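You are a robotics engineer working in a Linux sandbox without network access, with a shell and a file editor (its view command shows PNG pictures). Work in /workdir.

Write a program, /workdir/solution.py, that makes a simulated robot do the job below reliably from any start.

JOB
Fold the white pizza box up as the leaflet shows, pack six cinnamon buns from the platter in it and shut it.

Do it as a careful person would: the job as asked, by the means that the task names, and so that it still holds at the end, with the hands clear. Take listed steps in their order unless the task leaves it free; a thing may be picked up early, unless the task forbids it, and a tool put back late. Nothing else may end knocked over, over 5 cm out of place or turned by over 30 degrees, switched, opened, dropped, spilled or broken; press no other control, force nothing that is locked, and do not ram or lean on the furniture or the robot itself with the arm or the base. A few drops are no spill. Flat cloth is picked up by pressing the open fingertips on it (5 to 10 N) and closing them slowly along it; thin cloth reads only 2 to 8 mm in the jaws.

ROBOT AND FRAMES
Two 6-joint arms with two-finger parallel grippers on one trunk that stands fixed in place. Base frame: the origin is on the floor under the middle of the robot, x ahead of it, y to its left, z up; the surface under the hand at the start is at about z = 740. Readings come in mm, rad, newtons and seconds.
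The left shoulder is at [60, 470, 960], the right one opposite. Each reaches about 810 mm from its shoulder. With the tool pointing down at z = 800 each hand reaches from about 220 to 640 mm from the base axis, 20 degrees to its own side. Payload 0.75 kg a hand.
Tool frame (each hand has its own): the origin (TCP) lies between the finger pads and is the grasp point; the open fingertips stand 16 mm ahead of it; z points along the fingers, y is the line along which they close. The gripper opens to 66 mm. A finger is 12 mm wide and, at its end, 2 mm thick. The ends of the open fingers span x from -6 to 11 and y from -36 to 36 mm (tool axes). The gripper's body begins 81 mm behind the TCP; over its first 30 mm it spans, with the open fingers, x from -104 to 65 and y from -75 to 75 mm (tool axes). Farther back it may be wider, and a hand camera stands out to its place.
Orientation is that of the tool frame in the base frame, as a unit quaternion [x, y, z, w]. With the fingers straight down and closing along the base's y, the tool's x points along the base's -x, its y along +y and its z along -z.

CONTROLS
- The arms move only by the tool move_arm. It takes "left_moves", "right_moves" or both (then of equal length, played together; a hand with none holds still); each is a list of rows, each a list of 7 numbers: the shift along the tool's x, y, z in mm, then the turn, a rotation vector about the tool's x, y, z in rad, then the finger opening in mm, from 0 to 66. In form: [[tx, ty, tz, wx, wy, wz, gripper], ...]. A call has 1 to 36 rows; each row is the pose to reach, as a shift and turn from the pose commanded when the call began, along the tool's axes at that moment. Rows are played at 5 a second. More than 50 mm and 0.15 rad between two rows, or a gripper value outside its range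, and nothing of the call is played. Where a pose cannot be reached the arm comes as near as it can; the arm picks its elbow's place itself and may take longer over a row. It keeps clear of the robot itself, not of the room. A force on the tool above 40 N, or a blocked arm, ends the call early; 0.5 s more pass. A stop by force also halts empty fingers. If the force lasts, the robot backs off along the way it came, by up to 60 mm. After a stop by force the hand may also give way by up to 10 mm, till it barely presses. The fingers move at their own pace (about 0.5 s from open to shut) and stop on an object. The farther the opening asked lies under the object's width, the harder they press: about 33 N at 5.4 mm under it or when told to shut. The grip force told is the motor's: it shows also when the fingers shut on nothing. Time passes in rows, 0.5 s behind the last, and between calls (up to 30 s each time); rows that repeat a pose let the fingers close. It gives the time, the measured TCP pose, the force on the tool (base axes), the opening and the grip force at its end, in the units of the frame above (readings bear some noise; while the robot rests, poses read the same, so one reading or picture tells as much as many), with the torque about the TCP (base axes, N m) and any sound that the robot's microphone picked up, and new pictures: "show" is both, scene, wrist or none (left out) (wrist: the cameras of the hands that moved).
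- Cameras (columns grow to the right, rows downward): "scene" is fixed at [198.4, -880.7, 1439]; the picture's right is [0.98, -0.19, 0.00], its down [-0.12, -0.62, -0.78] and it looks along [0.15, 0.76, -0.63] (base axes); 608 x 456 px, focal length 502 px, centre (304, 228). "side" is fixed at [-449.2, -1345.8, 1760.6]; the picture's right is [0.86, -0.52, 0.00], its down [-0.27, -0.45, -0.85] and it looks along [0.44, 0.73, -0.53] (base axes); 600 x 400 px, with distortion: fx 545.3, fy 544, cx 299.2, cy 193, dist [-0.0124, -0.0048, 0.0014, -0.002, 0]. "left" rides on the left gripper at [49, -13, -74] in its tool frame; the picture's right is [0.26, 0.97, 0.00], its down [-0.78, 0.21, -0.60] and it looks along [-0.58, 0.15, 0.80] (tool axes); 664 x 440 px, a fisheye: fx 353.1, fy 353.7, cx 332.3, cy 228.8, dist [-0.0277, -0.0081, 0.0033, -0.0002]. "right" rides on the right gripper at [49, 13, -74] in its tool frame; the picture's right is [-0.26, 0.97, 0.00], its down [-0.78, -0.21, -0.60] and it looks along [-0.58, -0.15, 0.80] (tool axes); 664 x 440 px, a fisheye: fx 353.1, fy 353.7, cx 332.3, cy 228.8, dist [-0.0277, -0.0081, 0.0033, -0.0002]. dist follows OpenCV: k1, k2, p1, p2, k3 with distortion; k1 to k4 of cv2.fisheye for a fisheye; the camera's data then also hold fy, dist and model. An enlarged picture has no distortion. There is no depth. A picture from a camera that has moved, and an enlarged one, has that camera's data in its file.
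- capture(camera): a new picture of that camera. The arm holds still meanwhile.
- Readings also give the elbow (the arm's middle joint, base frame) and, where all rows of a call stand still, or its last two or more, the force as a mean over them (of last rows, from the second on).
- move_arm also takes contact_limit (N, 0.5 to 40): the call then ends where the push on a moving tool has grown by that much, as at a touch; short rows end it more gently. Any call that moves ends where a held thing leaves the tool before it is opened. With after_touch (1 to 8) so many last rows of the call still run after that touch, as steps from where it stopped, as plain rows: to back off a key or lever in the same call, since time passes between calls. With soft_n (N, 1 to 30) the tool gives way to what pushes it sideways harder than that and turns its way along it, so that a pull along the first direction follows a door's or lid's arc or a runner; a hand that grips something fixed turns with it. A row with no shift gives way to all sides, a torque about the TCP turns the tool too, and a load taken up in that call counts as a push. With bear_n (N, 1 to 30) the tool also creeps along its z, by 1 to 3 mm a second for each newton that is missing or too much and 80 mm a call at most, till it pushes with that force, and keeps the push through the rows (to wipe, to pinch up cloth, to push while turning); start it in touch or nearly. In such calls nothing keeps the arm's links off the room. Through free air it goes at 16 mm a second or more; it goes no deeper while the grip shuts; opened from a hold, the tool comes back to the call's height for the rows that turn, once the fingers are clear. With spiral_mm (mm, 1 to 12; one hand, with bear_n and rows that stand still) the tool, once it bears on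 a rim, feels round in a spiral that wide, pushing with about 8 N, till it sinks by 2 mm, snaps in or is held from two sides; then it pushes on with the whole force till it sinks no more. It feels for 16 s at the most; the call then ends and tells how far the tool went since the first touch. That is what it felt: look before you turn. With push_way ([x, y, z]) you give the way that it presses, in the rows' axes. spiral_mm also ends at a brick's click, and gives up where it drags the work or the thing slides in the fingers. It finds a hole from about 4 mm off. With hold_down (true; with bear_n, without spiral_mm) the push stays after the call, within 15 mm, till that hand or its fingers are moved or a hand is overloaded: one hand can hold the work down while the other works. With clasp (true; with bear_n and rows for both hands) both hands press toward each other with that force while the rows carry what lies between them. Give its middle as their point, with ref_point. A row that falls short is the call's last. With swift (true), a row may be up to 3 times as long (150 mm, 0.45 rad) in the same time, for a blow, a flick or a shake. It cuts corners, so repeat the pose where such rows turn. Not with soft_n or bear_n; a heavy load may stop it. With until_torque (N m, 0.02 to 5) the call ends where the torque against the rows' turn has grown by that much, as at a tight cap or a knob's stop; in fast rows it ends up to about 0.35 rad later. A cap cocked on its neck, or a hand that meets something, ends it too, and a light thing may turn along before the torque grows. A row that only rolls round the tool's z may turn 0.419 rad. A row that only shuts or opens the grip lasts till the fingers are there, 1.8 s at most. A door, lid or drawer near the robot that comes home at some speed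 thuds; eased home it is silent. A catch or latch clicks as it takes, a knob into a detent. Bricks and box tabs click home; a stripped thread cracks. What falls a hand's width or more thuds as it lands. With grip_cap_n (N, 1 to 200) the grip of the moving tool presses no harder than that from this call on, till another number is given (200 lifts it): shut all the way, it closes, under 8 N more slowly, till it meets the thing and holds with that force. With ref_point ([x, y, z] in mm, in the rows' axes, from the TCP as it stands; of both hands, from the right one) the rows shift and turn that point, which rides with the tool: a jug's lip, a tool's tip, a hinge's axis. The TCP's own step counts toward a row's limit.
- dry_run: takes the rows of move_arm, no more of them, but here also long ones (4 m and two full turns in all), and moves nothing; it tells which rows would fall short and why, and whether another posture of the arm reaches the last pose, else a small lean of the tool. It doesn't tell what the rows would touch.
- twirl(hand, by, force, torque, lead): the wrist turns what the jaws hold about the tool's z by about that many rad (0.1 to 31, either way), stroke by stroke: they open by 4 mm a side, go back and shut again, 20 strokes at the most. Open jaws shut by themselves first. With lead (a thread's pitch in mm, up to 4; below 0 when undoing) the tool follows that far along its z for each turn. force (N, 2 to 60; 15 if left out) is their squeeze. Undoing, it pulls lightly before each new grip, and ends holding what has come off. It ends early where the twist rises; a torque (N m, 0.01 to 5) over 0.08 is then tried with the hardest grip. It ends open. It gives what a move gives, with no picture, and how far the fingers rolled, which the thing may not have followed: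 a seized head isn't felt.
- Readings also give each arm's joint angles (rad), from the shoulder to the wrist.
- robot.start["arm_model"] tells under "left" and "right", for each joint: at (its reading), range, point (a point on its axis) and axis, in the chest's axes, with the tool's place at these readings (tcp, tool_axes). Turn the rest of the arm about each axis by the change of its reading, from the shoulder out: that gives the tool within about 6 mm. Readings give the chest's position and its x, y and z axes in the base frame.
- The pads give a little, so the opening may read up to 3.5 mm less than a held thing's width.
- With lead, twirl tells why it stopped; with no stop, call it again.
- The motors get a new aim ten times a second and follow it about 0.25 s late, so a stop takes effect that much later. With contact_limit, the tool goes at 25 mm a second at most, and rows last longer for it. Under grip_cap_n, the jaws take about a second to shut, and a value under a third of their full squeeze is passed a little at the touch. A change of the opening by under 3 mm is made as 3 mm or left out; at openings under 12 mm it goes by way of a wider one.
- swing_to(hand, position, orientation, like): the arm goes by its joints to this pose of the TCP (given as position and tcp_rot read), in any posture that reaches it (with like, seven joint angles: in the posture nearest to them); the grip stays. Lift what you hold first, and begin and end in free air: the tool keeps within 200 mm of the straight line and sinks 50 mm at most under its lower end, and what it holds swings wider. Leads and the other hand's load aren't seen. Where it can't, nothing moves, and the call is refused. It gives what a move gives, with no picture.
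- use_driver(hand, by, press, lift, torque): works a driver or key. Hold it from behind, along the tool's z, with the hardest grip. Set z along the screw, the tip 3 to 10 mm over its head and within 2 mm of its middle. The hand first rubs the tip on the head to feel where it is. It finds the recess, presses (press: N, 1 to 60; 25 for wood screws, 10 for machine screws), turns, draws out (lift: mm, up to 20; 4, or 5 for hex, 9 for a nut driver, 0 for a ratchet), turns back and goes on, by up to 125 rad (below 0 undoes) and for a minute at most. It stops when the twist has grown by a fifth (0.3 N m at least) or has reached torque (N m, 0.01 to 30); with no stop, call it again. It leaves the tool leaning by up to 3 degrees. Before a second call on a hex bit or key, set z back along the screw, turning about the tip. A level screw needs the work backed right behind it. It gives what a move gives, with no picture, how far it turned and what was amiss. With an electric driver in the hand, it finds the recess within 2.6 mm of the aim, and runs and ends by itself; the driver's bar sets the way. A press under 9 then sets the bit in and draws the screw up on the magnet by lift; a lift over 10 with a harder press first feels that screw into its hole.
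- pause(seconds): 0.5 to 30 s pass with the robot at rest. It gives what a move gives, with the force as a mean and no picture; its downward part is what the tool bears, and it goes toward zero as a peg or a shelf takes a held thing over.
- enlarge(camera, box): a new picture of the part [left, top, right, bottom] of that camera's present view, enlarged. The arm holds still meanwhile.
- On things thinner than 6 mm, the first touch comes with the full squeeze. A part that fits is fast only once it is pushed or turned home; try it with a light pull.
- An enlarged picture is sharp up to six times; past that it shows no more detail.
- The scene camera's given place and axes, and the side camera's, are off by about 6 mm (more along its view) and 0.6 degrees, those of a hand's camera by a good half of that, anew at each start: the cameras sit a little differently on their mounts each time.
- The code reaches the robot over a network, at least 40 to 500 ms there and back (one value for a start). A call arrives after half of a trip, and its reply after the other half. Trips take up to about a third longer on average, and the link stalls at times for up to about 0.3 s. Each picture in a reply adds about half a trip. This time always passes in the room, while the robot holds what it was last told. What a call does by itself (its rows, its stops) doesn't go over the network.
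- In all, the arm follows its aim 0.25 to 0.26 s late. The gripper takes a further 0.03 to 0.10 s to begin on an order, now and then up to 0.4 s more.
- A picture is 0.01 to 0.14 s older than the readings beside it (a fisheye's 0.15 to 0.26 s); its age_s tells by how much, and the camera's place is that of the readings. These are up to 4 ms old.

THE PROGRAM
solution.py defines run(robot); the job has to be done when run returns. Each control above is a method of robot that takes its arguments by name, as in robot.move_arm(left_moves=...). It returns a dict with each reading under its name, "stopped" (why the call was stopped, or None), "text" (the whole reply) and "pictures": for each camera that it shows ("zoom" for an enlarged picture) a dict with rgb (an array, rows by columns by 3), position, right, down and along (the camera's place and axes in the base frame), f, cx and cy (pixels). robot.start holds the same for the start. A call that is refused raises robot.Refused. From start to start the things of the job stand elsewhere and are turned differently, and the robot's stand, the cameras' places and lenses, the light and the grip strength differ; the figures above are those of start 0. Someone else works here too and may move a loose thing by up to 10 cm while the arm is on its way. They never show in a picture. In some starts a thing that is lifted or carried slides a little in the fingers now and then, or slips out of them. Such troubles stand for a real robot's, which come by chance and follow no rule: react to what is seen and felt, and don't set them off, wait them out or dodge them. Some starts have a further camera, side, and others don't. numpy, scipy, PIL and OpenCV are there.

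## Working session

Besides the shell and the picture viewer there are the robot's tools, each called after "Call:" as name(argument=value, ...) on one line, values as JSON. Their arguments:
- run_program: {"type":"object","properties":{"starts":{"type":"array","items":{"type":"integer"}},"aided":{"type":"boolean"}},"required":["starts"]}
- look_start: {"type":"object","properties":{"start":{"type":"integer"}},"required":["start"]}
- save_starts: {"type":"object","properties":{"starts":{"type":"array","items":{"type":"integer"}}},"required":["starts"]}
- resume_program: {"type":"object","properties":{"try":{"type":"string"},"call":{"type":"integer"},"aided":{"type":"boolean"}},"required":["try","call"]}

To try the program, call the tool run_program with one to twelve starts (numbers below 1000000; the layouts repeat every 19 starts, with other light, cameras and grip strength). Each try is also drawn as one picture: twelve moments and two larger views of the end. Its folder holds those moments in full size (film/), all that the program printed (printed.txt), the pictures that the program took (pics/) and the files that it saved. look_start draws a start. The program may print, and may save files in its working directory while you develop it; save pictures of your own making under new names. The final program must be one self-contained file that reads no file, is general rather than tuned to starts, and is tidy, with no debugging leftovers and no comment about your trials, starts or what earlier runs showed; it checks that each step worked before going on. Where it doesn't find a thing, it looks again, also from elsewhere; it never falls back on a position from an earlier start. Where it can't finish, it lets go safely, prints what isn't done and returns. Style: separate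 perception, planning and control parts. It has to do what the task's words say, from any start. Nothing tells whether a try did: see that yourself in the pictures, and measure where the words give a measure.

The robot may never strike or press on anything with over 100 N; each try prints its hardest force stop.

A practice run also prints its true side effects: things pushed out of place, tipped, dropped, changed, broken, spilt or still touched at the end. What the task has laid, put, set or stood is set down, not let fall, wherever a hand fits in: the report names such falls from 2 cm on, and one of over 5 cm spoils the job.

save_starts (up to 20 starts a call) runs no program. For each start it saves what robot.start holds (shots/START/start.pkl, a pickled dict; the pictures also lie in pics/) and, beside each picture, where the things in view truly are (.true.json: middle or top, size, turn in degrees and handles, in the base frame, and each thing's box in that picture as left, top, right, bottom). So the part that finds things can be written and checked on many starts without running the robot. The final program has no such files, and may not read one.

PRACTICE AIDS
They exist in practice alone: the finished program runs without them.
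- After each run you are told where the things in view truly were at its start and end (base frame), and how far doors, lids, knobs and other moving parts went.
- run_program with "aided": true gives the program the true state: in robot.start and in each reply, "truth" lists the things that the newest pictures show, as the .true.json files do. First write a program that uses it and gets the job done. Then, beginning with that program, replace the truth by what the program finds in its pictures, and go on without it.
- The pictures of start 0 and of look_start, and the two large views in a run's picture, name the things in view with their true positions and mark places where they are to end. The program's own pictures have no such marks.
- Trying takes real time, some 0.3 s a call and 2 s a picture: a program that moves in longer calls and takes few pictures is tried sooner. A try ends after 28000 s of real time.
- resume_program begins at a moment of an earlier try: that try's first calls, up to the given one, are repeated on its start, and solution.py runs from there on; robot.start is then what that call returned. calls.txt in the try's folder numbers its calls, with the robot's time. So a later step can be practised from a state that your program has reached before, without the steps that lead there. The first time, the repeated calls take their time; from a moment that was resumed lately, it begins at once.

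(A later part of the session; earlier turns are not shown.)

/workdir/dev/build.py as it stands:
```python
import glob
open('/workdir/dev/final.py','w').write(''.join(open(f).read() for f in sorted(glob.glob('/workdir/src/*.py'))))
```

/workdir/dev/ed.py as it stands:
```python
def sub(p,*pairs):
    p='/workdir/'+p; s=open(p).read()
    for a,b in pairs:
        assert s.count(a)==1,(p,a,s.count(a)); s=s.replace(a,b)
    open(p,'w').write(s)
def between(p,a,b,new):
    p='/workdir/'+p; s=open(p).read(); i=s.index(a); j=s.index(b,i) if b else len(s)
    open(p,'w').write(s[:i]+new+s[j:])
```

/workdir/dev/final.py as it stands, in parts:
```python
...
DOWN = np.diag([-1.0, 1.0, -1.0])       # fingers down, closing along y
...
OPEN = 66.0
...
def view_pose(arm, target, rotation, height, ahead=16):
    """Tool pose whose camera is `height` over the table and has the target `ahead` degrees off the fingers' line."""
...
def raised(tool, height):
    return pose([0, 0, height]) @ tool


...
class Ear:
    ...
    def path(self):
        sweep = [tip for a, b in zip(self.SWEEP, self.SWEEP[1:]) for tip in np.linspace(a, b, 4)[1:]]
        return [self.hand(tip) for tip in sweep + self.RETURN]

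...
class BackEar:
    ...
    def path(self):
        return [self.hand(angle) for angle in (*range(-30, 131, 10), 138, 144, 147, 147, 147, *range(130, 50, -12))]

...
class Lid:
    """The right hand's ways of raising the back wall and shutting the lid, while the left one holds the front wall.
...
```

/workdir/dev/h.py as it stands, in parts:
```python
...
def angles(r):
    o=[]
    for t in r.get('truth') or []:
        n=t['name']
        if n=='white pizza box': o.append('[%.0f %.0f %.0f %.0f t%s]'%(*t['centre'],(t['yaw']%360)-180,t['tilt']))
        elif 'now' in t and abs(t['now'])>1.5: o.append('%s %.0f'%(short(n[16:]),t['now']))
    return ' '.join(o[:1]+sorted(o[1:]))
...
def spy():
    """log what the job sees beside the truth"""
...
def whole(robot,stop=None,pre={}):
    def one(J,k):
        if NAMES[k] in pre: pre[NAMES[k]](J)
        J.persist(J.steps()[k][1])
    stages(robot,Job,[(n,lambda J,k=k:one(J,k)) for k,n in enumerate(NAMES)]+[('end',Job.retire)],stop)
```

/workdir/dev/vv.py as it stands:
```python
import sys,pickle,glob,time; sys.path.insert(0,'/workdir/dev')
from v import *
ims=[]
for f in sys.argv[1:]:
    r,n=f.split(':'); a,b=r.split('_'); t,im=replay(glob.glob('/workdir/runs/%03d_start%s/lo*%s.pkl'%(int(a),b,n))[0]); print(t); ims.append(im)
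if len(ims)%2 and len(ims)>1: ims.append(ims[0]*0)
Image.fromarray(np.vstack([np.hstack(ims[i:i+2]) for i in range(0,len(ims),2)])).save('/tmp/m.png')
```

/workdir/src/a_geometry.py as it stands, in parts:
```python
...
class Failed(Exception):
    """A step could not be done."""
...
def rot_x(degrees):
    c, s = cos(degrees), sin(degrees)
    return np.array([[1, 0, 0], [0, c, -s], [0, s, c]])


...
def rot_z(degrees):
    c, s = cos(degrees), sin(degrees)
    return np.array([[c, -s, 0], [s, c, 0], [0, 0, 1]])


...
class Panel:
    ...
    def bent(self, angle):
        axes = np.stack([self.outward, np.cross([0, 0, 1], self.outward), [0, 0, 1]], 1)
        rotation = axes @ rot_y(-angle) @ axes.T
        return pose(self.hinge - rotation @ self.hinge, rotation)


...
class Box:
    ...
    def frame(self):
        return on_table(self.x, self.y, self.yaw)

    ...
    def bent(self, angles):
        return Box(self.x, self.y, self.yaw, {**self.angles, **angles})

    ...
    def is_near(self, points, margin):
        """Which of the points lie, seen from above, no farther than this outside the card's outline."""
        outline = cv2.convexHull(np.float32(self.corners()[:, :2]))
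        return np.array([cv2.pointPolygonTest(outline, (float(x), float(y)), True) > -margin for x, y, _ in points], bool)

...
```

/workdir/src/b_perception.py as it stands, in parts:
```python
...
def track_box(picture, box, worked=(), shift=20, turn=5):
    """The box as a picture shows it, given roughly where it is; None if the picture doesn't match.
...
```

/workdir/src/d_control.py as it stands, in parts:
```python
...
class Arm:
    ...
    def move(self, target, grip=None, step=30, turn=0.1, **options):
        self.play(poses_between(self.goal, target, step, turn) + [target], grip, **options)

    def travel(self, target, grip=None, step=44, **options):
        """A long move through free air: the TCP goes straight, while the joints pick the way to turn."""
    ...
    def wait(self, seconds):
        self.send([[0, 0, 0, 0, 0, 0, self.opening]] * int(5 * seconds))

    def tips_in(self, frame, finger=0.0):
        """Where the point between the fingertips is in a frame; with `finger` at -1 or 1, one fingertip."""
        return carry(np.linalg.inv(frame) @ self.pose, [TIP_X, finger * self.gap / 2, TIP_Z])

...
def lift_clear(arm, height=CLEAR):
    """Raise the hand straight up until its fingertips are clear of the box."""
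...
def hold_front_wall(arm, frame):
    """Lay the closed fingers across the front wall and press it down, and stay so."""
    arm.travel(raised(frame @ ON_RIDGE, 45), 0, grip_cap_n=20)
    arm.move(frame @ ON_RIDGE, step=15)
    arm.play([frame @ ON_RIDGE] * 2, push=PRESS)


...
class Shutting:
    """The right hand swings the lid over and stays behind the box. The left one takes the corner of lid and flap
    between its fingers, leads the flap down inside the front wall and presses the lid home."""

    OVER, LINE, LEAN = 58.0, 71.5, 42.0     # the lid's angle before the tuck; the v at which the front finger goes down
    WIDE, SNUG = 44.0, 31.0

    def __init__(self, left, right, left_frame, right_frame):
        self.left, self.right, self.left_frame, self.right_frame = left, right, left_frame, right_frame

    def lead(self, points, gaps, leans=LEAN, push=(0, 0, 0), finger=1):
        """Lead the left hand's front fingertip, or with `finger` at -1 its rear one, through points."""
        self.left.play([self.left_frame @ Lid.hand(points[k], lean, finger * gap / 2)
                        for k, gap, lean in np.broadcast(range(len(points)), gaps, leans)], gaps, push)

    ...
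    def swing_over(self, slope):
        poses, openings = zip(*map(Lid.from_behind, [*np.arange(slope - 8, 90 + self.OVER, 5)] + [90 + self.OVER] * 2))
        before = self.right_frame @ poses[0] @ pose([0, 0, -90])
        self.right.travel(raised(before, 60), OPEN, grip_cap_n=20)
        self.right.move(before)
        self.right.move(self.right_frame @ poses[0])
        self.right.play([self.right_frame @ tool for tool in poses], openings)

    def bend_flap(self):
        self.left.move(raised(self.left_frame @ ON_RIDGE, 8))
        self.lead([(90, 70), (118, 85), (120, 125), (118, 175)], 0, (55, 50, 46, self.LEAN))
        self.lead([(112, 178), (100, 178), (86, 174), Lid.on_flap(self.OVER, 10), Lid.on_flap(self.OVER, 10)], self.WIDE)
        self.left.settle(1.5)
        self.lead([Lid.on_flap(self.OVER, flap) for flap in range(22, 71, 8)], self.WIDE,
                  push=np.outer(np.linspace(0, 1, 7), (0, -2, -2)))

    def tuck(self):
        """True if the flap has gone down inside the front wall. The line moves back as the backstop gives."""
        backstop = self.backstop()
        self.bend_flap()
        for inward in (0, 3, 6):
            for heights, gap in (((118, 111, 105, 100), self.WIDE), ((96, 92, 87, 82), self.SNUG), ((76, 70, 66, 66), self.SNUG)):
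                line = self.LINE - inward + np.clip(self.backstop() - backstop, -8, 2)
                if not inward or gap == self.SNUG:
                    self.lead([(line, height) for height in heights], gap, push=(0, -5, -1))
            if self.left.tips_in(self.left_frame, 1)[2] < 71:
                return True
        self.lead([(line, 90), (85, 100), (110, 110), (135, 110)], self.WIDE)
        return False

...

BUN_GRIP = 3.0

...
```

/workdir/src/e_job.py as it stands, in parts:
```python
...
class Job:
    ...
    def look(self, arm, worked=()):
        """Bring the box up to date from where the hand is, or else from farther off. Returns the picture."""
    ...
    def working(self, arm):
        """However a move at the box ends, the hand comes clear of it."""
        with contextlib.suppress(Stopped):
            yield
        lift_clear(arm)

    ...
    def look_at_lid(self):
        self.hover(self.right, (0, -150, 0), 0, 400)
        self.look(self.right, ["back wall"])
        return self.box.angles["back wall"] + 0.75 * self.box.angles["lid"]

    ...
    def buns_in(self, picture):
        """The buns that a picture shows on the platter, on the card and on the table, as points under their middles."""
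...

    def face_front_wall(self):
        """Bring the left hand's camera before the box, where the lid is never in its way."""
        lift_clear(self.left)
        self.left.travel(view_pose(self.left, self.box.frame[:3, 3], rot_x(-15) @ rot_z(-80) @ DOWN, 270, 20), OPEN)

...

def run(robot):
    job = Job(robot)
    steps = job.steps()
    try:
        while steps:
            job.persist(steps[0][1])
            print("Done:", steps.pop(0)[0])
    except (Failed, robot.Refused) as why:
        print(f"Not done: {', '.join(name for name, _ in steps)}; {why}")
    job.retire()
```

View /tmp/m.png

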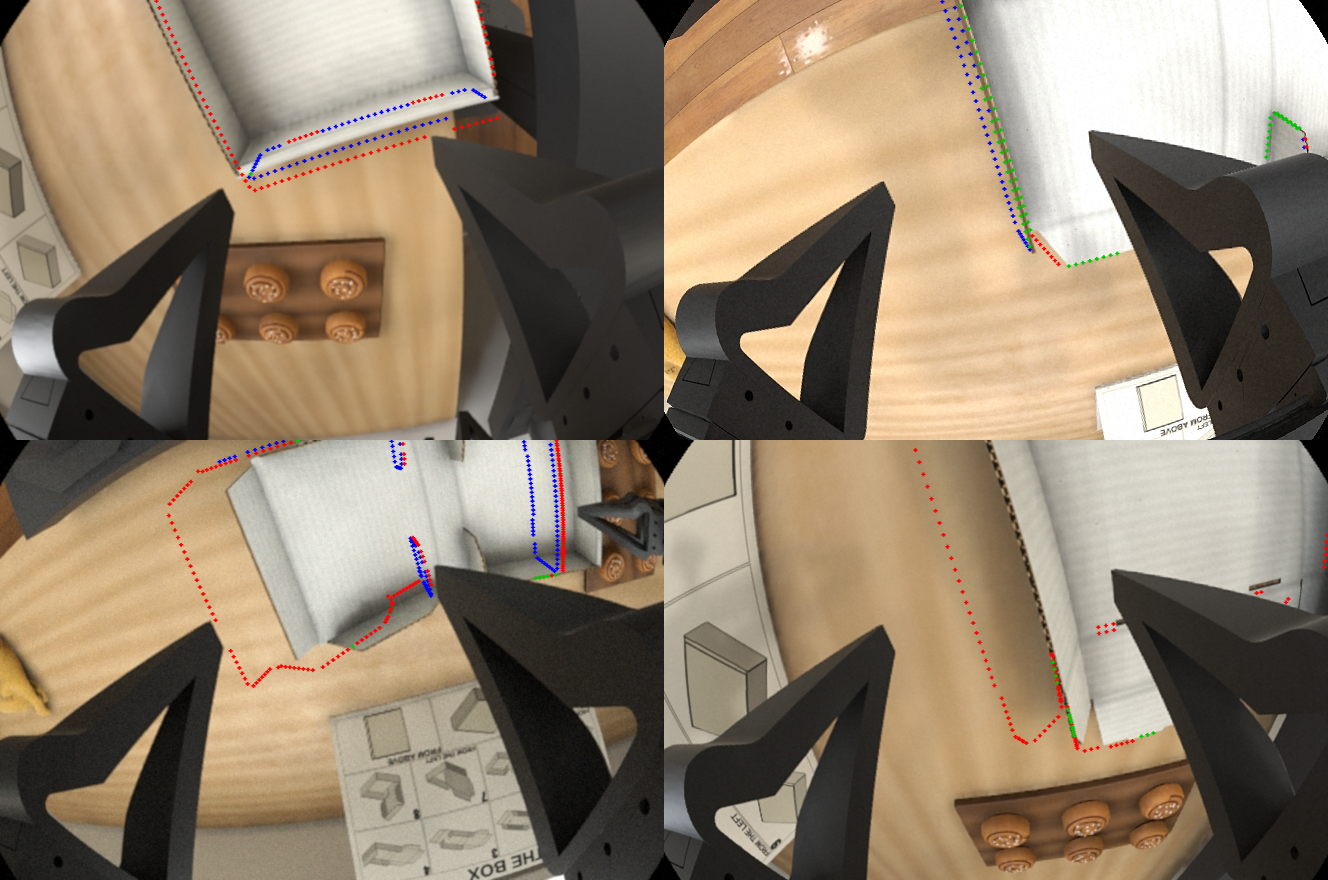

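```bash
cd /workdir; cat > /tmp/e.py <<'E'
import sys; sys.path.insert(0,'/workdir/dev')
from ed import *
between('src/e_job.py','    def face_front_wall(self):','def run(robot):','''    def face_front_wall(self, yaw=-95, lean=12):
        """Bring the left hand's camera before the box, where the lid is never in its way."""
        lift_clear(self.left)
        self.left.travel(view_pose(self.left, self.box.frame[:3, 3], rot_x(-lean) @ rot_z(yaw) @ DOWN, 300, 22), OPEN)

    def is_shut(self):
        for view in ((-100, 20), (-80, 5)):
            self.face_front_wall(*view)
            self.left.wait(3)
            picture = self.left.picture()
            found = track_box(picture, self.box.bent(Lid.SHUT), ["lid"])
            if found and not self.box.is_near(self.buns_in(picture), 0).any():
                self.box = found[0]
                return self.box.angles["back wall"] + self.box.angles["lid"] > 172
        self.box = self.box.bent(Lid.SPRUNG)
        return False

    def shut(self):
        for _ in range(4):
            self.face_front_wall()
            self.look(self.left, ["back wall"])
            left_frame, slope = self.frame, self.look_at_lid()
            shutting = Shutting(self.left, self.right, left_frame, self.frame)
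            with self.working(self.left):
                with contextlib.suppress(Stopped):
                    if slope > 140 or shutting.tuck(slope):
                        shutting.press_home()
                lift_clear(self.right, 260)
            if self.is_shut():
                return
        raise Failed("the lid would not stay shut")


''')
between('src/d_control.py','    def tuck(self):','BUN_GRIP = 3.0','''    def tuck(self, slope):
        """True if the flap has gone down inside the front wall. The line moves back as the backstop gives."""
        hold_front_wall(self.left, self.left_frame)
        self.swing_over(slope)
        backstop = self.backstop()
        self.bend_flap()
        self.lead([(self.LINE, height) for height in (118, 111, 105, 100)], self.WIDE, push=(0, -5, -1))
        for inward in (0, 3, 6):
            for heights in ((96, 92, 87, 82), (76, 70, 66, 66)):
                line = self.LINE - inward + np.clip(self.backstop() - backstop, -8, 2)
                self.lead([(line, height) for height in heights], self.SNUG, push=(0, -5, -1))
            if self.left.tips_in(self.left_frame, 1)[2] < 71:
                self.let_flap_go()
                return True
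        self.lead([(line, 90), (85, 100), (110, 110), (135, 110)], self.WIDE)
        return False

    def let_flap_go(self):
        """The rear finger stays on the lid, while the front one passes over the wall."""
        self.lead([(49, height) for height in (86, 85, 84, 83, 82)], (33, 37, 41, 46, 50), (39, 34, 29, 25, 22), finger=-1)

    def press_home(self):
        self.lead([(50, height) for height in (82, 82, 76, 70, 65, 62)], 50, 22, (0, 0, -2), -1)
        self.right.move(raised(self.right.goal, 40), OPEN)
        lift_clear(self.right, 170)
        for force in (2, 5, 8, 12):
            self.lead([(50, 59), (50, 57.5), (50, 57.5)], 50, 22, (0, 0, -force), -1)
            if self.left.tips_in(self.left_frame, -1)[2] < 58.5:
                break
        self.left.move(raised(self.left.goal, 12), step=4)


''')
sub('src/d_control.py',("58.0, 71.5, 42.0","58.0, 72.5, 42.0"))
sub('src/e_job.py',("shutting.tuck(slope):\n                        shutting.press_home()","shutting.tuck(slope):\n                        shutting.press_home()"))
E
python3 /tmp/e.py; python3 dev/build.py
cat > solution.py <<'E'
import sys; sys.path.insert(0,'/workdir/dev')
from h import *
spy()
def run(robot): whole(robot)
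E
python3 -c "
import sys; sys.path.insert(0,'dev'); import final"
```

```text
(no output)
```

Call:
run_program(starts=[1,2,5,7,9,18], aided=true)

```text
start 1: the program ran to its end; ended at 1596 s after 886 calls; force stops 3, the hardest at 53 N; side effects: none; picture: runs/080_start1/film.png
truly, at the start (base frame, mm): white pizza box middle [468.0, -180.0, 741.0], turned 175.0 degrees; cinnamon bun middle [445.0, 190.0, 762.0], turned -135.0 degrees; white pizza box inside top [468.0, -182.0, 743.0], turned 175.0 degrees; cinnamon bun middle [530.0, 191.0, 762.0], turned -1.0 degrees; cinnamon bun middle [360.0, 189.0, 762.0], turned 91.0 degrees; cinnamon bun middle [446.0, 106.0, 762.0], turned -68.0 degrees; cinnamon bun middle [361.0, 105.0, 762.0], turned 158.0 degrees; cinnamon bun middle [531.0, 107.0, 762.0], turned 66.0 degrees; white pizza box right front ear middle [350.0, -57.0, 741.0], turned to -0.0 degrees (shut 90.0, open 0.0); white pizza box right side middle [340.0, -169.0, 741.0], turned to 0.0 degrees (shut 90.0, open 0.0); white pizza box front wall middle [477.0, -67.0, 741.0], turned to -0.0 degrees (shut 90.0, open 0.0); white pizza box wall top middle [480.0, -37.0, 741.0], turned to -0.0 degrees (shut 90.0, open 0.0); white pizza box inner wall middle [482.0, -8.0, 741.0], turned to -0.0 degrees (shut 90.0, open 0.0); platter middle [445.0, 148.0, 745.0], turned -89.0 degrees; white pizza box right back ear middle [331.0, -281.0, 741.0], turned to 0.0 degrees (shut 90.0, open 0.0); white pizza box back wall middle [458.0, -293.0, 741.0], turned to -0.0 degrees (shut 90.0, open 0.0)
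truly, at the end (base frame, mm): white pizza box middle [416.0, -185.0, 742.0], turned 179.0 degrees; cinnamon bun middle [445.0, 190.0, 762.0], turned -135.0 degrees; white pizza box inside top [416.0, -187.0, 743.0], turned 179.0 degrees; cinnamon bun middle [530.0, 191.0, 762.0], turned -1.0 degrees; cinnamon bun middle [360.0, 189.0, 762.0], turned 91.0 degrees; cinnamon bun middle [446.0, 106.0, 762.0], turned -68.0 degrees; cinnamon bun middle [361.0, 105.0, 762.0], turned 158.0 degrees; cinnamon bun middle [531.0, 107.0, 762.0], turned 66.0 degrees; white pizza box lid flap middle [409.0, -505.0, 755.0], turned to 37.6 degrees (shut 90.0, open 0.0); platter middle [445.0, 148.0, 745.0], turned -89.0 degrees; white pizza box right lid wing middle [315.0, -407.0, 762.0], turned to 93.6 degrees (shut 90.0, open 0.0); white pizza box lid middle [411.0, -406.0, 741.0], turned to 0.0 degrees (shut 90.0, open 0.0); white pizza box left lid wing middle [508.0, -412.0, 762.0], turned to 89.2 degrees (shut 90.0, open 0.0); white pizza box right front ear middle [345.0, -100.0, 769.0], turned to 89.6 degrees (shut 90.0, open 0.0); white pizza box wall top middle [418.0, -101.0, 795.0], turned to 81.0 degrees (shut 90.0, open 0.0); white pizza box front wall middle [418.0, -98.0, 768.0], turned to 89.5 degrees (shut 90.0, open 0.0)
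truly, parts that move: white pizza box right front ear turns from 90 (shut) to 0 (open) degrees: -0 at the start, -15.8 to 98.9 on the way, 89.6 at the end; white pizza box right side turns from 90 (shut) to 0 (open) degrees: 0 at the start, 0 to 142 on the way, 88.8 at the end; white pizza box front wall turns from 90 (shut) to 0 (open) degrees: -0 at the start, -1.4 to 92 on the way, 89.5 at the end; white pizza box wall top turns from 90 (shut) to 0 (open) degrees: -0 at the start, -0.3 to 81.3 on the way, 81 at the end; white pizza box inner wall turns from 90 (shut) to 0 (open) degrees: -0 at the start, -0 to 145 on the way, 98 at the end; white pizza box right back ear turns from 90 (shut) to 0 (open) degrees: 0 at the start, -15.8 to 82.8 on the way, 82.3 at the end; white pizza box back wall turns from 90 (shut) to 0 (open) degrees: -0 at the start, -0.2 to 0.3 on the way, -0 at the end; white pizza box left side turns from 90 (shut) to 0 (open) degrees: 0 at the start, 0 to 145.2 on the way, 88.8 at the end

start 2: the program ran to its end; ended at 516 s after 239 calls; force stops 2, the hardest at 40 N; side effects: buns box right back ear is still touched; picture: runs/080_start2/film.png
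truly, at the start (base frame, mm): white pizza box middle [433.0, -127.0, 741.0], turned 178.0 degrees; cinnamon bun middle [472.0, 235.0, 762.0], turned -147.0 degrees; white pizza box inside top [433.0, -128.0, 743.0], turned 178.0 degrees; cinnamon bun middle [456.0, 152.0, 762.0], turned -80.0 degrees; cinnamon bun middle [372.0, 168.0, 762.0], turned 146.0 degrees; cinnamon bun middle [539.0, 136.0, 762.0], turned 54.0 degrees; cinnamon bun middle [555.0, 219.0, 762.0], turned -13.0 degrees; cinnamon bun middle [388.0, 251.0, 762.0], turned 79.0 degrees; white pizza box right side middle [305.0, -123.0, 741.0], turned to 0.0 degrees (shut 90.0, open 0.0); white pizza box right front ear middle [308.0, -10.0, 741.0], turned to -0.0 degrees (shut 90.0, open 0.0); platter middle [464.0, 193.0, 745.0], turned -101.0 degrees; white pizza box front wall middle [436.0, -13.0, 741.0], turned to -0.0 degrees (shut 90.0, open 0.0); white pizza box right back ear middle [301.0, -235.0, 741.0], turned to 0.0 degrees (shut 90.0, open 0.0); white pizza box wall top middle [437.0, 17.0, 741.0], turned to -0.0 degrees (shut 90.0, open 0.0); white pizza box inner wall middle [438.0, 46.0, 741.0], turned to -0.0 degrees (shut 90.0, open 0.0); white pizza box back wall middle [429.0, -240.0, 741.0], turned to -0.0 degrees (shut 90.0, open 0.0)
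truly, at the end (base frame, mm): white pizza box middle [330.0, -278.0, 747.0], turned 123.0 degrees; cinnamon bun middle [472.0, 235.0, 762.0], turned -147.0 degrees; white pizza box inside top [328.0, -279.0, 749.0], turned 123.0 degrees; cinnamon bun middle [456.0, 152.0, 762.0], turned -80.0 degrees; cinnamon bun middle [372.0, 168.0, 762.0], turned 146.0 degrees; cinnamon bun middle [539.0, 136.0, 762.0], turned 54.0 degrees; cinnamon bun middle [555.0, 219.0, 762.0], turned -13.0 degrees; cinnamon bun middle [388.0, 251.0, 762.0], turned 79.0 degrees; white pizza box left front ear middle [448.0, -291.0, 785.0], turned to 69.6 degrees (shut 90.0, open 0.0); white pizza box left side middle [385.0, -365.0, 778.0], turned to 83.4 degrees (shut 90.0, open 0.0); white pizza box right front ear middle [354.0, -139.0, 785.0], turned to 58.4 degrees (shut 90.0, open 0.0); white pizza box right side middle [262.0, -178.0, 762.0], turned to 47.2 degrees (shut 90.0, open 0.0); white pizza box front wall middle [424.0, -215.0, 753.0], turned to 0.2 degrees (shut 90.0, open 0.0); white pizza box wall top middle [449.0, -199.0, 755.0], turned to 0.0 degrees (shut 90.0, open 0.0); white pizza box left back ear middle [295.0, -431.0, 771.0], turned to -9.1 degrees (shut 90.0, open 0.0); white pizza box inner wall middle [473.0, -183.0, 757.0], turned to -0.0 degrees (shut 90.0, open 0.0)
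truly, parts that move: white pizza box right side turns from 90 (shut) to 0 (open) degrees: 0 at the start, 0 to 136.1 on the way, 47.2 at the end; white pizza box right front ear turns from 90 (shut) to 0 (open) degrees: -0 at the start, -2.7 to 58.5 on the way, 58.4 at the end; white pizza box front wall turns from 90 (shut) to 0 (open) degrees: -0 at the start, -0 to 0.7 on the way, 0.2 at the end; white pizza box right back ear turns from 90 (shut) to 0 (open) degrees: 0 at the start, -19.4 to 0 on the way, -19.3 at the end; white pizza box wall top turns from 90 (shut) to 0 (open) degrees: -0 at the start, -0 to -0 on the way, 0 at the end; white pizza box inner wall turns from 90 (shut) to 0 (open) degrees: -0 at the start, -0 to -0 on the way, -0 at the end; white pizza box back wall turns from 90 (shut) to 0 (open) degrees: -0 at the start, -0 to 0.2 on the way, 0.2 at the end; white pizza box left side turns from 90 (shut) to 0 (open) degrees: 0 at the start, 0 to 144.4 on the way, 83.4 at the end

start 5: the program ran to its end; ended at 1271 s after 794 calls; force stops 7, the hardest at 49 N; side effects: buns box right side is still touched; buns box right back ear is still touched; picture: runs/080_start5/film.png
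truly, at the start (base frame, mm): white pizza box middle [394.0, -260.0, 741.0], turned 158.0 degrees; cinnamon bun middle [428.0, 146.0, 762.0], turned 2.0 degrees; white pizza box inside top [394.0, -261.0, 743.0], turned 158.0 degrees; cinnamon bun middle [258.0, 133.0, 762.0], turned 94.0 degrees; cinnamon bun middle [265.0, 49.0, 762.0], turned 161.0 degrees; cinnamon bun middle [343.0, 140.0, 762.0], turned -132.0 degrees; cinnamon bun middle [434.0, 62.0, 762.0], turned 69.0 degrees; cinnamon bun middle [349.0, 56.0, 762.0], turned -65.0 degrees; white pizza box right front ear middle [317.0, -108.0, 741.0], turned to -0.0 degrees (shut 90.0, open 0.0); white pizza box right side middle [275.0, -213.0, 741.0], turned to 0.0 degrees (shut 90.0, open 0.0); platter middle [346.0, 98.0, 745.0], turned -86.0 degrees; white pizza box front wall middle [436.0, -155.0, 741.0], turned to -0.0 degrees (shut 90.0, open 0.0); white pizza box wall top middle [447.0, -127.0, 741.0], turned to -0.0 degrees (shut 90.0, open 0.0); white pizza box inner wall middle [458.0, -99.0, 741.0], turned to -0.0 degrees (shut 90.0, open 0.0); white pizza box right back ear middle [234.0, -317.0, 741.0], turned to 0.0 degrees (shut 90.0, open 0.0); white pizza box back wall middle [353.0, -365.0, 741.0], turned to -0.0 degrees (shut 90.0, open 0.0)
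truly, at the end (base frame, mm): white pizza box middle [298.0, -171.0, 742.0], turned -180.0 degrees; cinnamon bun middle [428.0, 146.0, 762.0], turned 2.0 degrees; white pizza box inside top [298.0, -172.0, 743.0], turned -180.0 degrees; cinnamon bun middle [258.0, 133.0, 762.0], turned 94.0 degrees; cinnamon bun middle [261.0, 51.0, 762.0], turned 163.0 degrees; cinnamon bun middle [343.0, 140.0, 762.0], turned -132.0 degrees; cinnamon bun middle [434.0, 62.0, 762.0], turned 69.0 degrees; cinnamon bun middle [349.0, 56.0, 762.0], turned -65.0 degrees; platter middle [346.0, 98.0, 745.0], turned -86.0 degrees; white pizza box wall top middle [298.0, -62.0, 794.0], turned to 1.4 degrees (shut 90.0, open 0.0); white pizza box inner wall middle [298.0, -84.0, 810.0], turned to 81.1 degrees (shut 90.0, open 0.0); white pizza box front wall middle [298.0, -74.0, 766.0], turned to 67.3 degrees (shut 90.0, open 0.0); white pizza box right front ear middle [212.0, -84.0, 777.0], turned to 82.6 degrees (shut 90.0, open 0.0); white pizza box right back ear middle [185.0, -284.0, 765.0], turned to -2.6 degrees (shut 90.0, open 0.0); white pizza box left front ear middle [374.0, -88.0, 772.0], turned to 92.8 degrees (shut 90.0, open 0.0); white pizza box right side middle [186.0, -171.0, 766.0], turned to 66.8 degrees (shut 90.0, open 0.0)
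truly, parts that move: white pizza box right front ear turns from 90 (shut) to 0 (open) degrees: -0 at the start, -15.2 to 144 on the way, 82.6 at the end; white pizza box right side turns from 90 (shut) to 0 (open) degrees: 0 at the start, 0 to 141.7 on the way, 66.8 at the end; white pizza box front wall turns from 90 (shut) to 0 (open) degrees: -0 at the start, -0.1 to 116.5 on the way, 67.3 at the end; white pizza box wall top turns from 90 (shut) to 0 (open) degrees: -0 at the start, -2.7 to 10 on the way, 1.4 at the end; white pizza box inner wall turns from 90 (shut) to 0 (open) degrees: -0 at the start, -0 to 151.8 on the way, 81.1 at the end; white pizza box right back ear turns from 90 (shut) to 0 (open) degrees: 0 at the start, -15.2 to 0 on the way, -2.6 at the end; white pizza box back wall turns from 90 (shut) to 0 (open) degrees: -0 at the start, -0.5 to 0.4 on the way, -0 at the end; white pizza box left side turns from 90 (shut) to 0 (open) degrees: 0 at the start, 0 to 145.3 on the way, 81.2 at the end

start 7: the program ran to its end; ended at 1865 s after 1188 calls; force stops 6, the hardest at 47 N; side effects: cinnamon bun was let fall 3 cm into its place; picture: runs/080_start7/film.png
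truly, at the start (base frame, mm): white pizza box middle [452.0, -199.0, 741.0], turned -175.0 degrees; cinnamon bun middle [405.0, 58.0, 762.0], turned -69.0 degrees; white pizza box inside top [452.0, -201.0, 743.0], turned -175.0 degrees; cinnamon bun middle [320.0, 142.0, 762.0], turned 90.0 degrees; cinnamon bun middle [490.0, 142.0, 762.0], turned -2.0 degrees; cinnamon bun middle [320.0, 58.0, 762.0], turned 157.0 degrees; cinnamon bun middle [435.0, -109.0, 755.0], turned -32.0 degrees; cinnamon bun middle [405.0, 142.0, 762.0], turned -136.0 degrees; white pizza box right front ear middle [315.0, -98.0, 741.0], turned to 0.0 degrees (shut 90.0, open 0.0); white pizza box right side middle [324.0, -210.0, 741.0], turned to 0.0 degrees (shut 90.0, open 0.0); platter middle [405.0, 100.0, 745.0], turned -90.0 degrees; white pizza box front wall middle [442.0, -86.0, 741.0], turned to 0.0 degrees (shut 90.0, open 0.0); white pizza box wall top middle [440.0, -56.0, 741.0], turned to 0.0 degrees (shut 90.0, open 0.0); white pizza box inner wall middle [437.0, -27.0, 741.0], turned to -0.0 degrees (shut 90.0, open 0.0); white pizza box right back ear middle [334.0, -322.0, 741.0], turned to 0.0 degrees (shut 90.0, open 0.0); white pizza box back wall middle [462.0, -312.0, 741.0], turned to -0.0 degrees (shut 90.0, open 0.0)
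truly, at the end (base frame, mm): white pizza box middle [300.0, -150.0, 741.0], turned -162.0 degrees; cinnamon bun middle [292.0, -115.0, 755.0], turned -5.0 degrees; white pizza box inside top [300.0, -152.0, 743.0], turned -162.0 degrees; cinnamon bun middle [371.0, -170.0, 755.0], turned 144.0 degrees; cinnamon bun middle [257.0, -203.0, 755.0], turned -165.0 degrees; cinnamon bun middle [314.0, -187.0, 755.0], turned -144.0 degrees; cinnamon bun middle [349.0, -101.0, 755.0], turned -52.0 degrees; cinnamon bun middle [242.0, -149.0, 755.0], turned 23.0 degrees; platter middle [405.0, 100.0, 745.0], turned -90.0 degrees; white pizza box right back ear middle [256.0, -252.0, 768.0], turned to 89.6 degrees (shut 90.0, open 0.0); white pizza box back wall middle [326.0, -233.0, 768.0], turned to 90.0 degrees (shut 90.0, open 0.0); white pizza box wall top middle [274.0, -71.0, 795.0], turned to 79.2 degrees (shut 90.0, open 0.0); white pizza box left front ear middle [344.0, -49.0, 768.0], turned to 89.6 degrees (shut 90.0, open 0.0); white pizza box left back ear middle [394.0, -208.0, 768.0], turned to 89.6 degrees (shut 90.0, open 0.0); white pizza box front wall middle [273.0, -68.0, 768.0], turned to 89.6 degrees (shut 90.0, open 0.0); white pizza box inner wall middle [276.0, -74.0, 770.0], turned to 99.9 degrees (shut 90.0, open 0.0)
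truly, parts that move: white pizza box right front ear turns from 90 (shut) to 0 (open) degrees: 0 at the start, -12.5 to 100.2 on the way, 89.6 at the end; white pizza box right side turns from 90 (shut) to 0 (open) degrees: 0 at the start, 0 to 140.5 on the way, 88.8 at the end; white pizza box front wall turns from 90 (shut) to 0 (open) degrees: 0 at the start, -0.1 to 92.7 on the way, 89.6 at the end; white pizza box wall top turns from 90 (shut) to 0 (open) degrees: 0 at the start, -0.6 to 81.2 on the way, 79.2 at the end; white pizza box inner wall turns from 90 (shut) to 0 (open) degrees: -0 at the start, -0 to 150.8 on the way, 99.9 at the end; white pizza box right back ear turns from 90 (shut) to 0 (open) degrees: 0 at the start, -12.5 to 90.1 on the way, 89.6 at the end; white pizza box back wall turns from 90 (shut) to 0 (open) degrees: -0 at the start, -0.3 to 90.5 on the way, 90 at the end; white pizza box left side turns from 90 (shut) to 0 (open) degrees: 0 at the start, 0 to 142.8 on the way, 89.1 at the end

start 9: the program ran to its end; ended at 1922 s after 1170 calls; force stops 2, the hardest at 52 N; side effects: none; picture: runs/080_start9/film.png
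truly, at the start (base frame, mm): white pizza box middle [333.0, -170.0, 741.0], turned -171.0 degrees; cinnamon bun middle [251.0, 106.0, 762.0], turned 157.0 degrees; white pizza box inside top [333.0, -172.0, 743.0], turned -171.0 degrees; cinnamon bun middle [336.0, 106.0, 762.0], turned -69.0 degrees; cinnamon bun middle [337.0, 190.0, 762.0], turned -136.0 degrees; cinnamon bun middle [252.0, 190.0, 762.0], turned 90.0 degrees; cinnamon bun middle [422.0, 189.0, 762.0], turned -2.0 degrees; cinnamon bun middle [324.0, -75.0, 755.0], turned 133.0 degrees; white pizza box left side middle [460.0, -150.0, 741.0], turned to 0.0 degrees (shut 90.0, open 0.0); white pizza box front wall middle [315.0, -58.0, 741.0], turned to -0.0 degrees (shut 90.0, open 0.0); white pizza box left front ear middle [442.0, -39.0, 741.0], turned to 0.0 degrees (shut 90.0, open 0.0); white pizza box back wall middle [351.0, -282.0, 741.0], turned to -0.0 degrees (shut 90.0, open 0.0); white pizza box left back ear middle [477.0, -261.0, 741.0], turned to 0.0 degrees (shut 90.0, open 0.0); white pizza box wall top middle [310.0, -29.0, 741.0], turned to 0.0 degrees (shut 90.0, open 0.0); platter middle [336.0, 148.0, 745.0], turned -90.0 degrees; white pizza box inner wall middle [306.0, 0.0, 741.0], turned to -0.0 degrees (shut 90.0, open 0.0)
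truly, at the end (base frame, mm): white pizza box middle [325.0, -101.0, 741.0], turned 178.0 degrees; cinnamon bun middle [319.0, -73.0, 755.0], turned 152.0 degrees; white pizza box inside top [325.0, -103.0, 743.0], turned 178.0 degrees; cinnamon bun middle [381.0, -137.0, 755.0], turned 175.0 degrees; cinnamon bun middle [265.0, -138.0, 755.0], turned -163.0 degrees; cinnamon bun middle [321.0, -137.0, 755.0], turned -111.0 degrees; cinnamon bun middle [374.0, -66.0, 755.0], turned -30.0 degrees; cinnamon bun middle [265.0, -71.0, 755.0], turned -54.0 degrees; platter middle [336.0, 148.0, 745.0], turned -90.0 degrees; white pizza box wall top middle [327.0, -18.0, 795.0], turned to 85.5 degrees (shut 90.0, open 0.0); white pizza box front wall middle [327.0, -14.0, 768.0], turned to 89.5 degrees (shut 90.0, open 0.0); white pizza box right front ear middle [255.0, -16.0, 768.0], turned to 89.6 degrees (shut 90.0, open 0.0); white pizza box inner wall middle [327.0, -21.0, 769.0], turned to 94.7 degrees (shut 90.0, open 0.0); white pizza box lid flap middle [327.0, -26.0, 771.0], turned to 85.8 degrees (shut 90.0, open 0.0); white pizza box left front ear middle [399.0, -20.0, 768.0], turned to 89.6 degrees (shut 90.0, open 0.0); white pizza box back wall middle [323.0, -189.0, 768.0], turned to 87.6 degrees (shut 90.0, open 0.0)
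truly, parts that move: white pizza box left side turns from 90 (shut) to 0 (open) degrees: 0 at the start, 0 to 140.8 on the way, 89.1 at the end; white pizza box front wall turns from 90 (shut) to 0 (open) degrees: -0 at the start, -0.1 to 92.1 on the way, 89.5 at the end; white pizza box left front ear turns from 90 (shut) to 0 (open) degrees: 0 at the start, -15 to 98.4 on the way, 89.6 at the end; white pizza box back wall turns from 90 (shut) to 0 (open) degrees: -0 at the start, -0.3 to 90.5 on the way, 87.6 at the end; white pizza box left back ear turns from 90 (shut) to 0 (open) degrees: 0 at the start, -15.2 to 90 on the way, 89.4 at the end; white pizza box wall top turns from 90 (shut) to 0 (open) degrees: 0 at the start, -0.8 to 87.3 on the way, 85.5 at the end; white pizza box inner wall turns from 90 (shut) to 0 (open) degrees: -0 at the start, -0 to 152.4 on the way, 94.7 at the end; white pizza box right side turns from 90 (shut) to 0 (open) degrees: 0 at the start, 0 to 139.1 on the way, 89.1 at the end

start 18: the program ran to its end; ended at 1413 s after 782 calls; force stops 5, the hardest at 47 N; side effects: none; picture: runs/080_start18/film.png
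truly, at the start (base frame, mm): white pizza box middle [512.0, -260.0, 741.0], turned 170.0 degrees; cinnamon bun middle [455.0, 51.0, 762.0], turned -67.0 degrees; white pizza box inside top [512.0, -262.0, 743.0], turned 170.0 degrees; cinnamon bun middle [453.0, 135.0, 762.0], turned -134.0 degrees; cinnamon bun middle [540.0, 53.0, 762.0], turned 67.0 degrees; cinnamon bun middle [368.0, 133.0, 762.0], turned 92.0 degrees; cinnamon bun middle [538.0, 137.0, 762.0], turned 0.0 degrees; cinnamon bun middle [370.0, 49.0, 762.0], turned 159.0 degrees; platter middle [454.0, 93.0, 745.0], turned -88.0 degrees; white pizza box right side middle [386.0, -237.0, 741.0], turned to 0.0 degrees (shut 90.0, open 0.0); white pizza box right front ear middle [407.0, -126.0, 741.0], turned to -0.0 degrees (shut 90.0, open 0.0); white pizza box right back ear middle [366.0, -348.0, 741.0], turned to 0.0 degrees (shut 90.0, open 0.0); white pizza box front wall middle [533.0, -149.0, 741.0], turned to -0.0 degrees (shut 90.0, open 0.0); white pizza box back wall middle [492.0, -372.0, 741.0], turned to -0.0 degrees (shut 90.0, open 0.0); white pizza box wall top middle [538.0, -119.0, 741.0], turned to -0.0 degrees (shut 90.0, open 0.0); white pizza box inner wall middle [543.0, -91.0, 741.0], turned to -0.0 degrees (shut 90.0, open 0.0)
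truly, at the end (base frame, mm): white pizza box middle [335.0, -153.0, 742.0], turned -171.0 degrees; cinnamon bun middle [455.0, 51.0, 762.0], turned -67.0 degrees; white pizza box inside top [335.0, -155.0, 743.0], turned -171.0 degrees; cinnamon bun middle [453.0, 135.0, 762.0], turned -134.0 degrees; cinnamon bun middle [540.0, 53.0, 762.0], turned 67.0 degrees; cinnamon bun middle [368.0, 133.0, 762.0], turned 92.0 degrees; cinnamon bun middle [538.0, 137.0, 762.0], turned 0.0 degrees; cinnamon bun middle [370.0, 49.0, 762.0], turned 159.0 degrees; white pizza box wall top middle [316.0, -37.0, 788.0], turned to 32.0 degrees (shut 90.0, open 0.0); white pizza box inner wall middle [320.0, -62.0, 797.0], turned to 81.2 degrees (shut 90.0, open 0.0); platter middle [454.0, 93.0, 745.0], turned -88.0 degrees; white pizza box right side middle [232.0, -170.0, 768.0], turned to 84.4 degrees (shut 90.0, open 0.0); white pizza box left side middle [438.0, -137.0, 768.0], turned to 84.4 degrees (shut 90.0, open 0.0); white pizza box right back ear middle [246.0, -281.0, 768.0], turned to -7.7 degrees (shut 90.0, open 0.0); white pizza box left back ear middle [459.0, -247.0, 768.0], turned to -6.5 degrees (shut 90.0, open 0.0); white pizza box back wall middle [353.0, -265.0, 742.0], turned to -0.0 degrees (shut 90.0, open 0.0)
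truly, parts that move: white pizza box right side turns from 90 (shut) to 0 (open) degrees: 0 at the start, 0 to 140.9 on the way, 84.4 at the end; white pizza box right front ear turns from 90 (shut) to 0 (open) degrees: -0 at the start, -14.9 to 129.9 on the way, 83.5 at the end; white pizza box right back ear turns from 90 (shut) to 0 (open) degrees: 0 at the start, -14.9 to 0 on the way, -7.7 at the end; white pizza box front wall turns from 90 (shut) to 0 (open) degrees: -0 at the start, -0.1 to 94.5 on the way, 54.5 at the end; white pizza box back wall turns from 90 (shut) to 0 (open) degrees: -0 at the start, -0.1 to -0 on the way, -0 at the end; white pizza box wall top turns from 90 (shut) to 0 (open) degrees: -0 at the start, -0.4 to 60.6 on the way, 32 at the end; white pizza box inner wall turns from 90 (shut) to 0 (open) degrees: -0 at the start, -0 to 152 on the way, 81.2 at the end; white pizza box left side turns from 90 (shut) to 0 (open) degrees: 0 at the start, 0 to 140.2 on the way, 84.4 at the end
```

```bash
cd /workdir; dev/S 80 | sed -E 's/[0-9]+[lr]:left ?//g; s/rezero [lr] [-0-9,]+ ?//g'
```

```text
080_start1 survey@38(0) clear@45(0) sides@237(15 218r:F-0,-2,2 231r:F-0,-1,2) ears@300(4) roll@376(6) fw@397(2) square@414(2) lock@531(4 519l:click) bears@605(4) wings@750(11 745r:F-6,0,5) 
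   !! (11)  final.Failed: the lid flap would not stay up 
       zoom [416 -185 742 -1 t0] fw 90 lf 38 llw 89 rfe 90 rlw 94 wt 81
080_start18 survey@38(0) clear@45(2) sides@212(13 117r:F1,1,4 193r:F1,0,2 206r:F0,-2,2) ears@265(4) roll@343(6 ) fw@364(2) square@381(2) 
   !! (12) 453l:F1,-4,1 514l:F6,-12,1 final.Failed: the front wall would not lock 
       zoom [335 -153 742 9 t0] iw 81 lbe -6 ls 84 rbe -8 rs 84 wt 32
080_start2 survey@38(0) clear@45(0) sides@176(10 157r:F1,0,2 170r:F-0,-0,1) 
   !! (2) LOST 225 LOST 228 LOST 228 LOST 228 LOST 231 LOST 231 LOST 231 LOST 234 LOST 234 LOST 234 LOST 237 LOST 237 LOST 237 final.Failed: the box was lost from sight 
       zoom [330 -278 747 -57 t4] lbe -9 lfe 70 ls 83 rfe 58 rs 47
080_start5 survey@72(0 ) clear@79(2) sides@276(17 149r:F-3,-0,2 257r:F-0,-1,-0 270r:F-1,-2,13) ears@323(7) roll@399(6) fw@437(3) square@454(2) lock@771(17 518l:F5,-15,-3 LOST 544 611l:F-1,4,2 LOST 620 LOST 623 685l:F-3,5,2 761l:F-4,5,3) 
   !! (0) LOST 780 LOST 783 LOST 783 LOST 783 LOST 786 LOST 786 LOST 786 LOST 789 LOST 789 LOST 789 LOST 792 LOST 792 LOST 792 final.Failed: the box was lost from sight 
       zoom [298 -171 742 0 t0] fw 67 iw 81 lfe 93 rbe -3 rfe 83 rs 67
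080_start7 survey@38(0) clear@71(1) sides@258(14 239r:F1,-1,1 252r:F1,0,2) ears@307(3) roll@385(6 ) fw@420(3) square@437(2) lock@687(5 658r:F-0,-1,4 666r:F6,5,3 669r:click 674r:F-6,-7,2) bears@777(5) wings@921(11 862r:F-4,-0,3 ) flap@957(3) lid@988(1) pack@1145(6 LOST 1108 buns 1112 t1744 4/6 TILT248, buns 1115 t1748 4/6 TILT248, buns 1118 t1753 6/6 TILT248, buns 1121 t1758 2/6 -1,-9 TI buns 1124 t1760 1/6 TILT248, buns 1141 t1783 5/6 TILT241, buns 1144 t1787 5/6 2,-8 1,-) shut@1181(2 buns 1180 t1851 0/6 TILT242,) end@1188(0 RETIRE) 
    CKPT end call 1188 t1865 real 9 [300 -150 741 18 t0] bw 90 fw 90 iw 100 lbe 90 lfe 90 rbe 90 wt 79
080_start9 survey@38(0) clear@73(1) sides@236(12 146r:F1,1,1 230r:F1,1,4) ears@297(4) roll@374(6) fw@412(3) square@438(3) lock@692(5 680l:click) bears@766(4) wings@919(11) flap@957(3) lid@988(1) pack@1128(6) shut@1163(2) end@1170(0 RETIRE) 
    CKPT end call 1170 t1922 real 10 [325 -101 741 -2 t0] bw 88 fw 90 iw 95 lf 86 lfe 90 rfe 90 wt 86
```

```bash
cd /workdir; dev/G 80_1 flap 40 150; echo; dev/G 80_2 sides 14 170;  dev/G 80_2 ears 30 170 | grep -v LOST
```

```text
look 753 r t1360 [423 -196 -1] d-0,1,-0 
   down e-2.2,0.9,1.0 F29 h0.2,3.3
   top tilt 28 g 42 lf 32
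look 768 r t1390 [423 -194 -1] d-1,2,0  lf 5/11
   down e1.9,-2.2,0.7 F24 h0.5,3.4
   top tilt 54 g 40 lf 70
look 785 r t1425 [422 -193 -1] d0,13,0  lf -4/34
   down e2.9,1.0,1.3 F22 h0.5,3.5
   top tilt -3 g 31 lf 69
look 798 r t1449 [420 -191 -1] d-1,12,0  lf -1/36
   down e0.0,-0.0,1.2 F25 h0.3,3.4
   top tilt -3 g 31 lf 66
look 811 r t1471 [419 -191 -1] d1,12,-0 z-1.7 a-0.0,-0.1  lf -3/36
   down e0.3,0.4,2.2 F27 h0.8,3.6
   top tilt -3 g 31 lf 68
look 824 r t1493 [418 -190 -1] d2,13,-0 z-1.3 a-0.0,-0.0  lf -2/36
   down e1.1,-0.3,1.6 F24 h0.3,3.5
   top tilt -3 g 30 lf 68
look 837 r t1514 [418 -190 -1] d2,12,-0 z-1.4 a-0.0,-0.1  lf -3/37
   down e0.8,-0.5,1.5 F29 h0.4,3.2
   top tilt -3 g 30 lf 68
look 850 r t1536 [418 -189 -1] d0,13,0 z-1.5 a-0.0,-0.1  lf -3/37
   down e-0.3,0.2,1.6 F31 h0.3,3.2
   top tilt -3 g 31 lf 68
look 861 r t1555 [417 -188 -1] d2,13,-0 z-1.6 a-0.0,-0.1  lf -3/37
   down e0.2,0.2,1.9 F27 h0.4,3.5
   top tilt -3 g 31 lf 68
look 873 r t1575 [417 -187 -1] d1,14,-0 z-1.4 a-0.0,-0.1  lf -1/38
   down e0.9,0.1,1.6 F27 h0.2,3.2
   top tilt -3 g 31 lf 68
look 884 r t1594 [416 -185 -1] d2,14,-0 z-1.2 a-0.0,-0.0  lf -1/38
    ("fold the lid's flap", lambda: self.fold(FLAP)),
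final.Failed: the lid flap would not stay up
   zoom [416 -185 742 -1] lf 38 llw 89 rlw 94 

look 137 r t254 [386 -225 1] d1,-2,-0 rbe -4/-1 ls 56/56
   down e-0.5,-1.8,0.5 F24 h1.1,3.7
   top tilt 42 g 18 ls 135
look 149 r t277 [382 -225 1] d2,-3,-0 rbe -4/-1 ls 70/70
   down e-1.7,-1.2,0.2 F26 h0.9,3.6
  . 157 r t293 F1,0,2 g 16.3 2.5 stopped in row 5 (right hand): the force on the tool passed its limit at 40 N (the readings are from  [382 -225 1] lbe -11 lfe -10 ls 139
   top tilt 42 g 16 ls 139
   rezero r -4,-6,-5
look 162 r t301 [371 -229 2] d2,-2,-0 rbe -4/-1 ls 78/78
   down e-1.0,0.4,0.3 F24 h1.1,3.6
  . 170 r t318 F-0,-0,1 g 20.4 1.7 stopped in row 5 (right hand): the force on the tool passed its limit at 40 N (the readings are from  [371 -229 2] lbe -25 lfe -24 ls 1
   top tilt 42 g 20 ls 144
look 175 r t327 [367 -230 2] d2,-2,-0 rbe -4/-1 ls 83/83 lbe -4/-9
CKPT sides call 176 t330 real 366 [367 -230 742 2] lbe -9 lfe -9 ls 83 rs 70
   down e0.1,-0.3,0.7 F24 h4.0,8.1
look 188 r t354 [366 -233 2] d2,-2,-0 lfe 66/66
   down e-0.8,0.5,0.2 F28 h3.8,7.6
look 202 r t380 [366 -235 2] d0,-2,-0 z1.1 a0.0,-0.0 lfe 70/70
slide left side [ 408. -198.] 0
   down e-1.9,4.8,5.6 F31 h8.9,13.3
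final.Failed: the box was lost from sight
   zoom [330 -278 747 -57 t4] lbe -9 lfe 70 ls 83 rfe 58 rs 47
```

```bash
cd /workdir; ls runs/080_start2/*.pkl | tail -12 | tr '\n' ' '; sed -n '/^ *20[0-9] /,$p' runs/080_start2/calls.txt | head -30 | cut -c1-150; python3 dev/vv.py 80_1:0785 80_1:0768 80_2:0215 80_2:0225
```

```text
runs/080_start2/look0175.pkl runs/080_start2/look0179.pkl runs/080_start2/look0188.pkl runs/080_start2/look0191.pkl runs/080_start2/look0202.pkl runs/080_start2/look0211.pkl runs/080_start2/look0214.pkl runs/080_start2/look0225.pkl runs/080_start2/look0228.pkl runs/080_start2/look0231.pkl runs/080_start2/look0234.pkl runs/080_start2/look0237.pkl 200 378.8 s move_arm
201 380.2 s move_arm
202 380.4 s capture
203 386.1 s move_arm
204 387.7 s move_arm
205 390.7 s move_arm
206 392.6 s move_arm
207 394.8 s move_arm
208 396.4 s move_arm
209 397.6 s move_arm
210 399.4 s move_arm
211 399.7 s capture
212 402.0 s move_arm
213 405.6 s move_arm
214 405.9 s capture
215 408.4 s move_arm
216 410.2 s move_arm
217 411.4 s move_arm
218 412.6 s move_arm
219 413.8 s move_arm
220 415.4 s move_arm
221 422.8 s move_arm
222 424.7 s move_arm
223 425.9 s move_arm
224 427.3 s move_arm
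225 427.6 s capture
226 433.6 s move_arm
227 437.2 s move_arm
228 437.4 s capture
229 453.3 s move_arm
0785 2.7s  d0,13,0 z-0.7 wt 86/81 iw 94/98 lf -4/34 lbe 79/86 n114 0.86
0768 2.0s  d-1,2,0 z-0.3 wt 86/81 iw 94/98 lf 5/11 n91 0.92Traceback (most recent call last):
  File "/workdir/dev/vv.py", line 5, in <module>
    r,n=f.split(':'); a,b=r.split('_'); t,im=replay(glob.glob('/workdir/runs/%03d_start%s/lo*%s.pkl'%(int(a),b,n))[0]); print(t); ims.append(im)
                                                    ~~~~~~~~~~~~~~~~~~~~~~~~~~~~~~~~~~~~~~~~~~~~~~~~~~~~~~~~~~~~~~^^^
IndexError: list index out of range
```

```bash
cd /workdir; python3 dev/vv.py 80_1:0785 80_2:0211 80_2:0214 80_2:0225
```

```text
0785 2.7s  d0,13,0 z-0.7 wt 86/81 iw 94/98 lf -4/34 lbe 79/86 n114 0.86
0211 1.0s  d2,-3,0 z0.6  n151 0.99
0214 0.4s  d2,-2,0 z0.7  n214 1.00
0225 4.4s LOST d78,79,57 z0.0 rs 69/46 rfe -0/58 rbe -0/-19 n221 0.01
```

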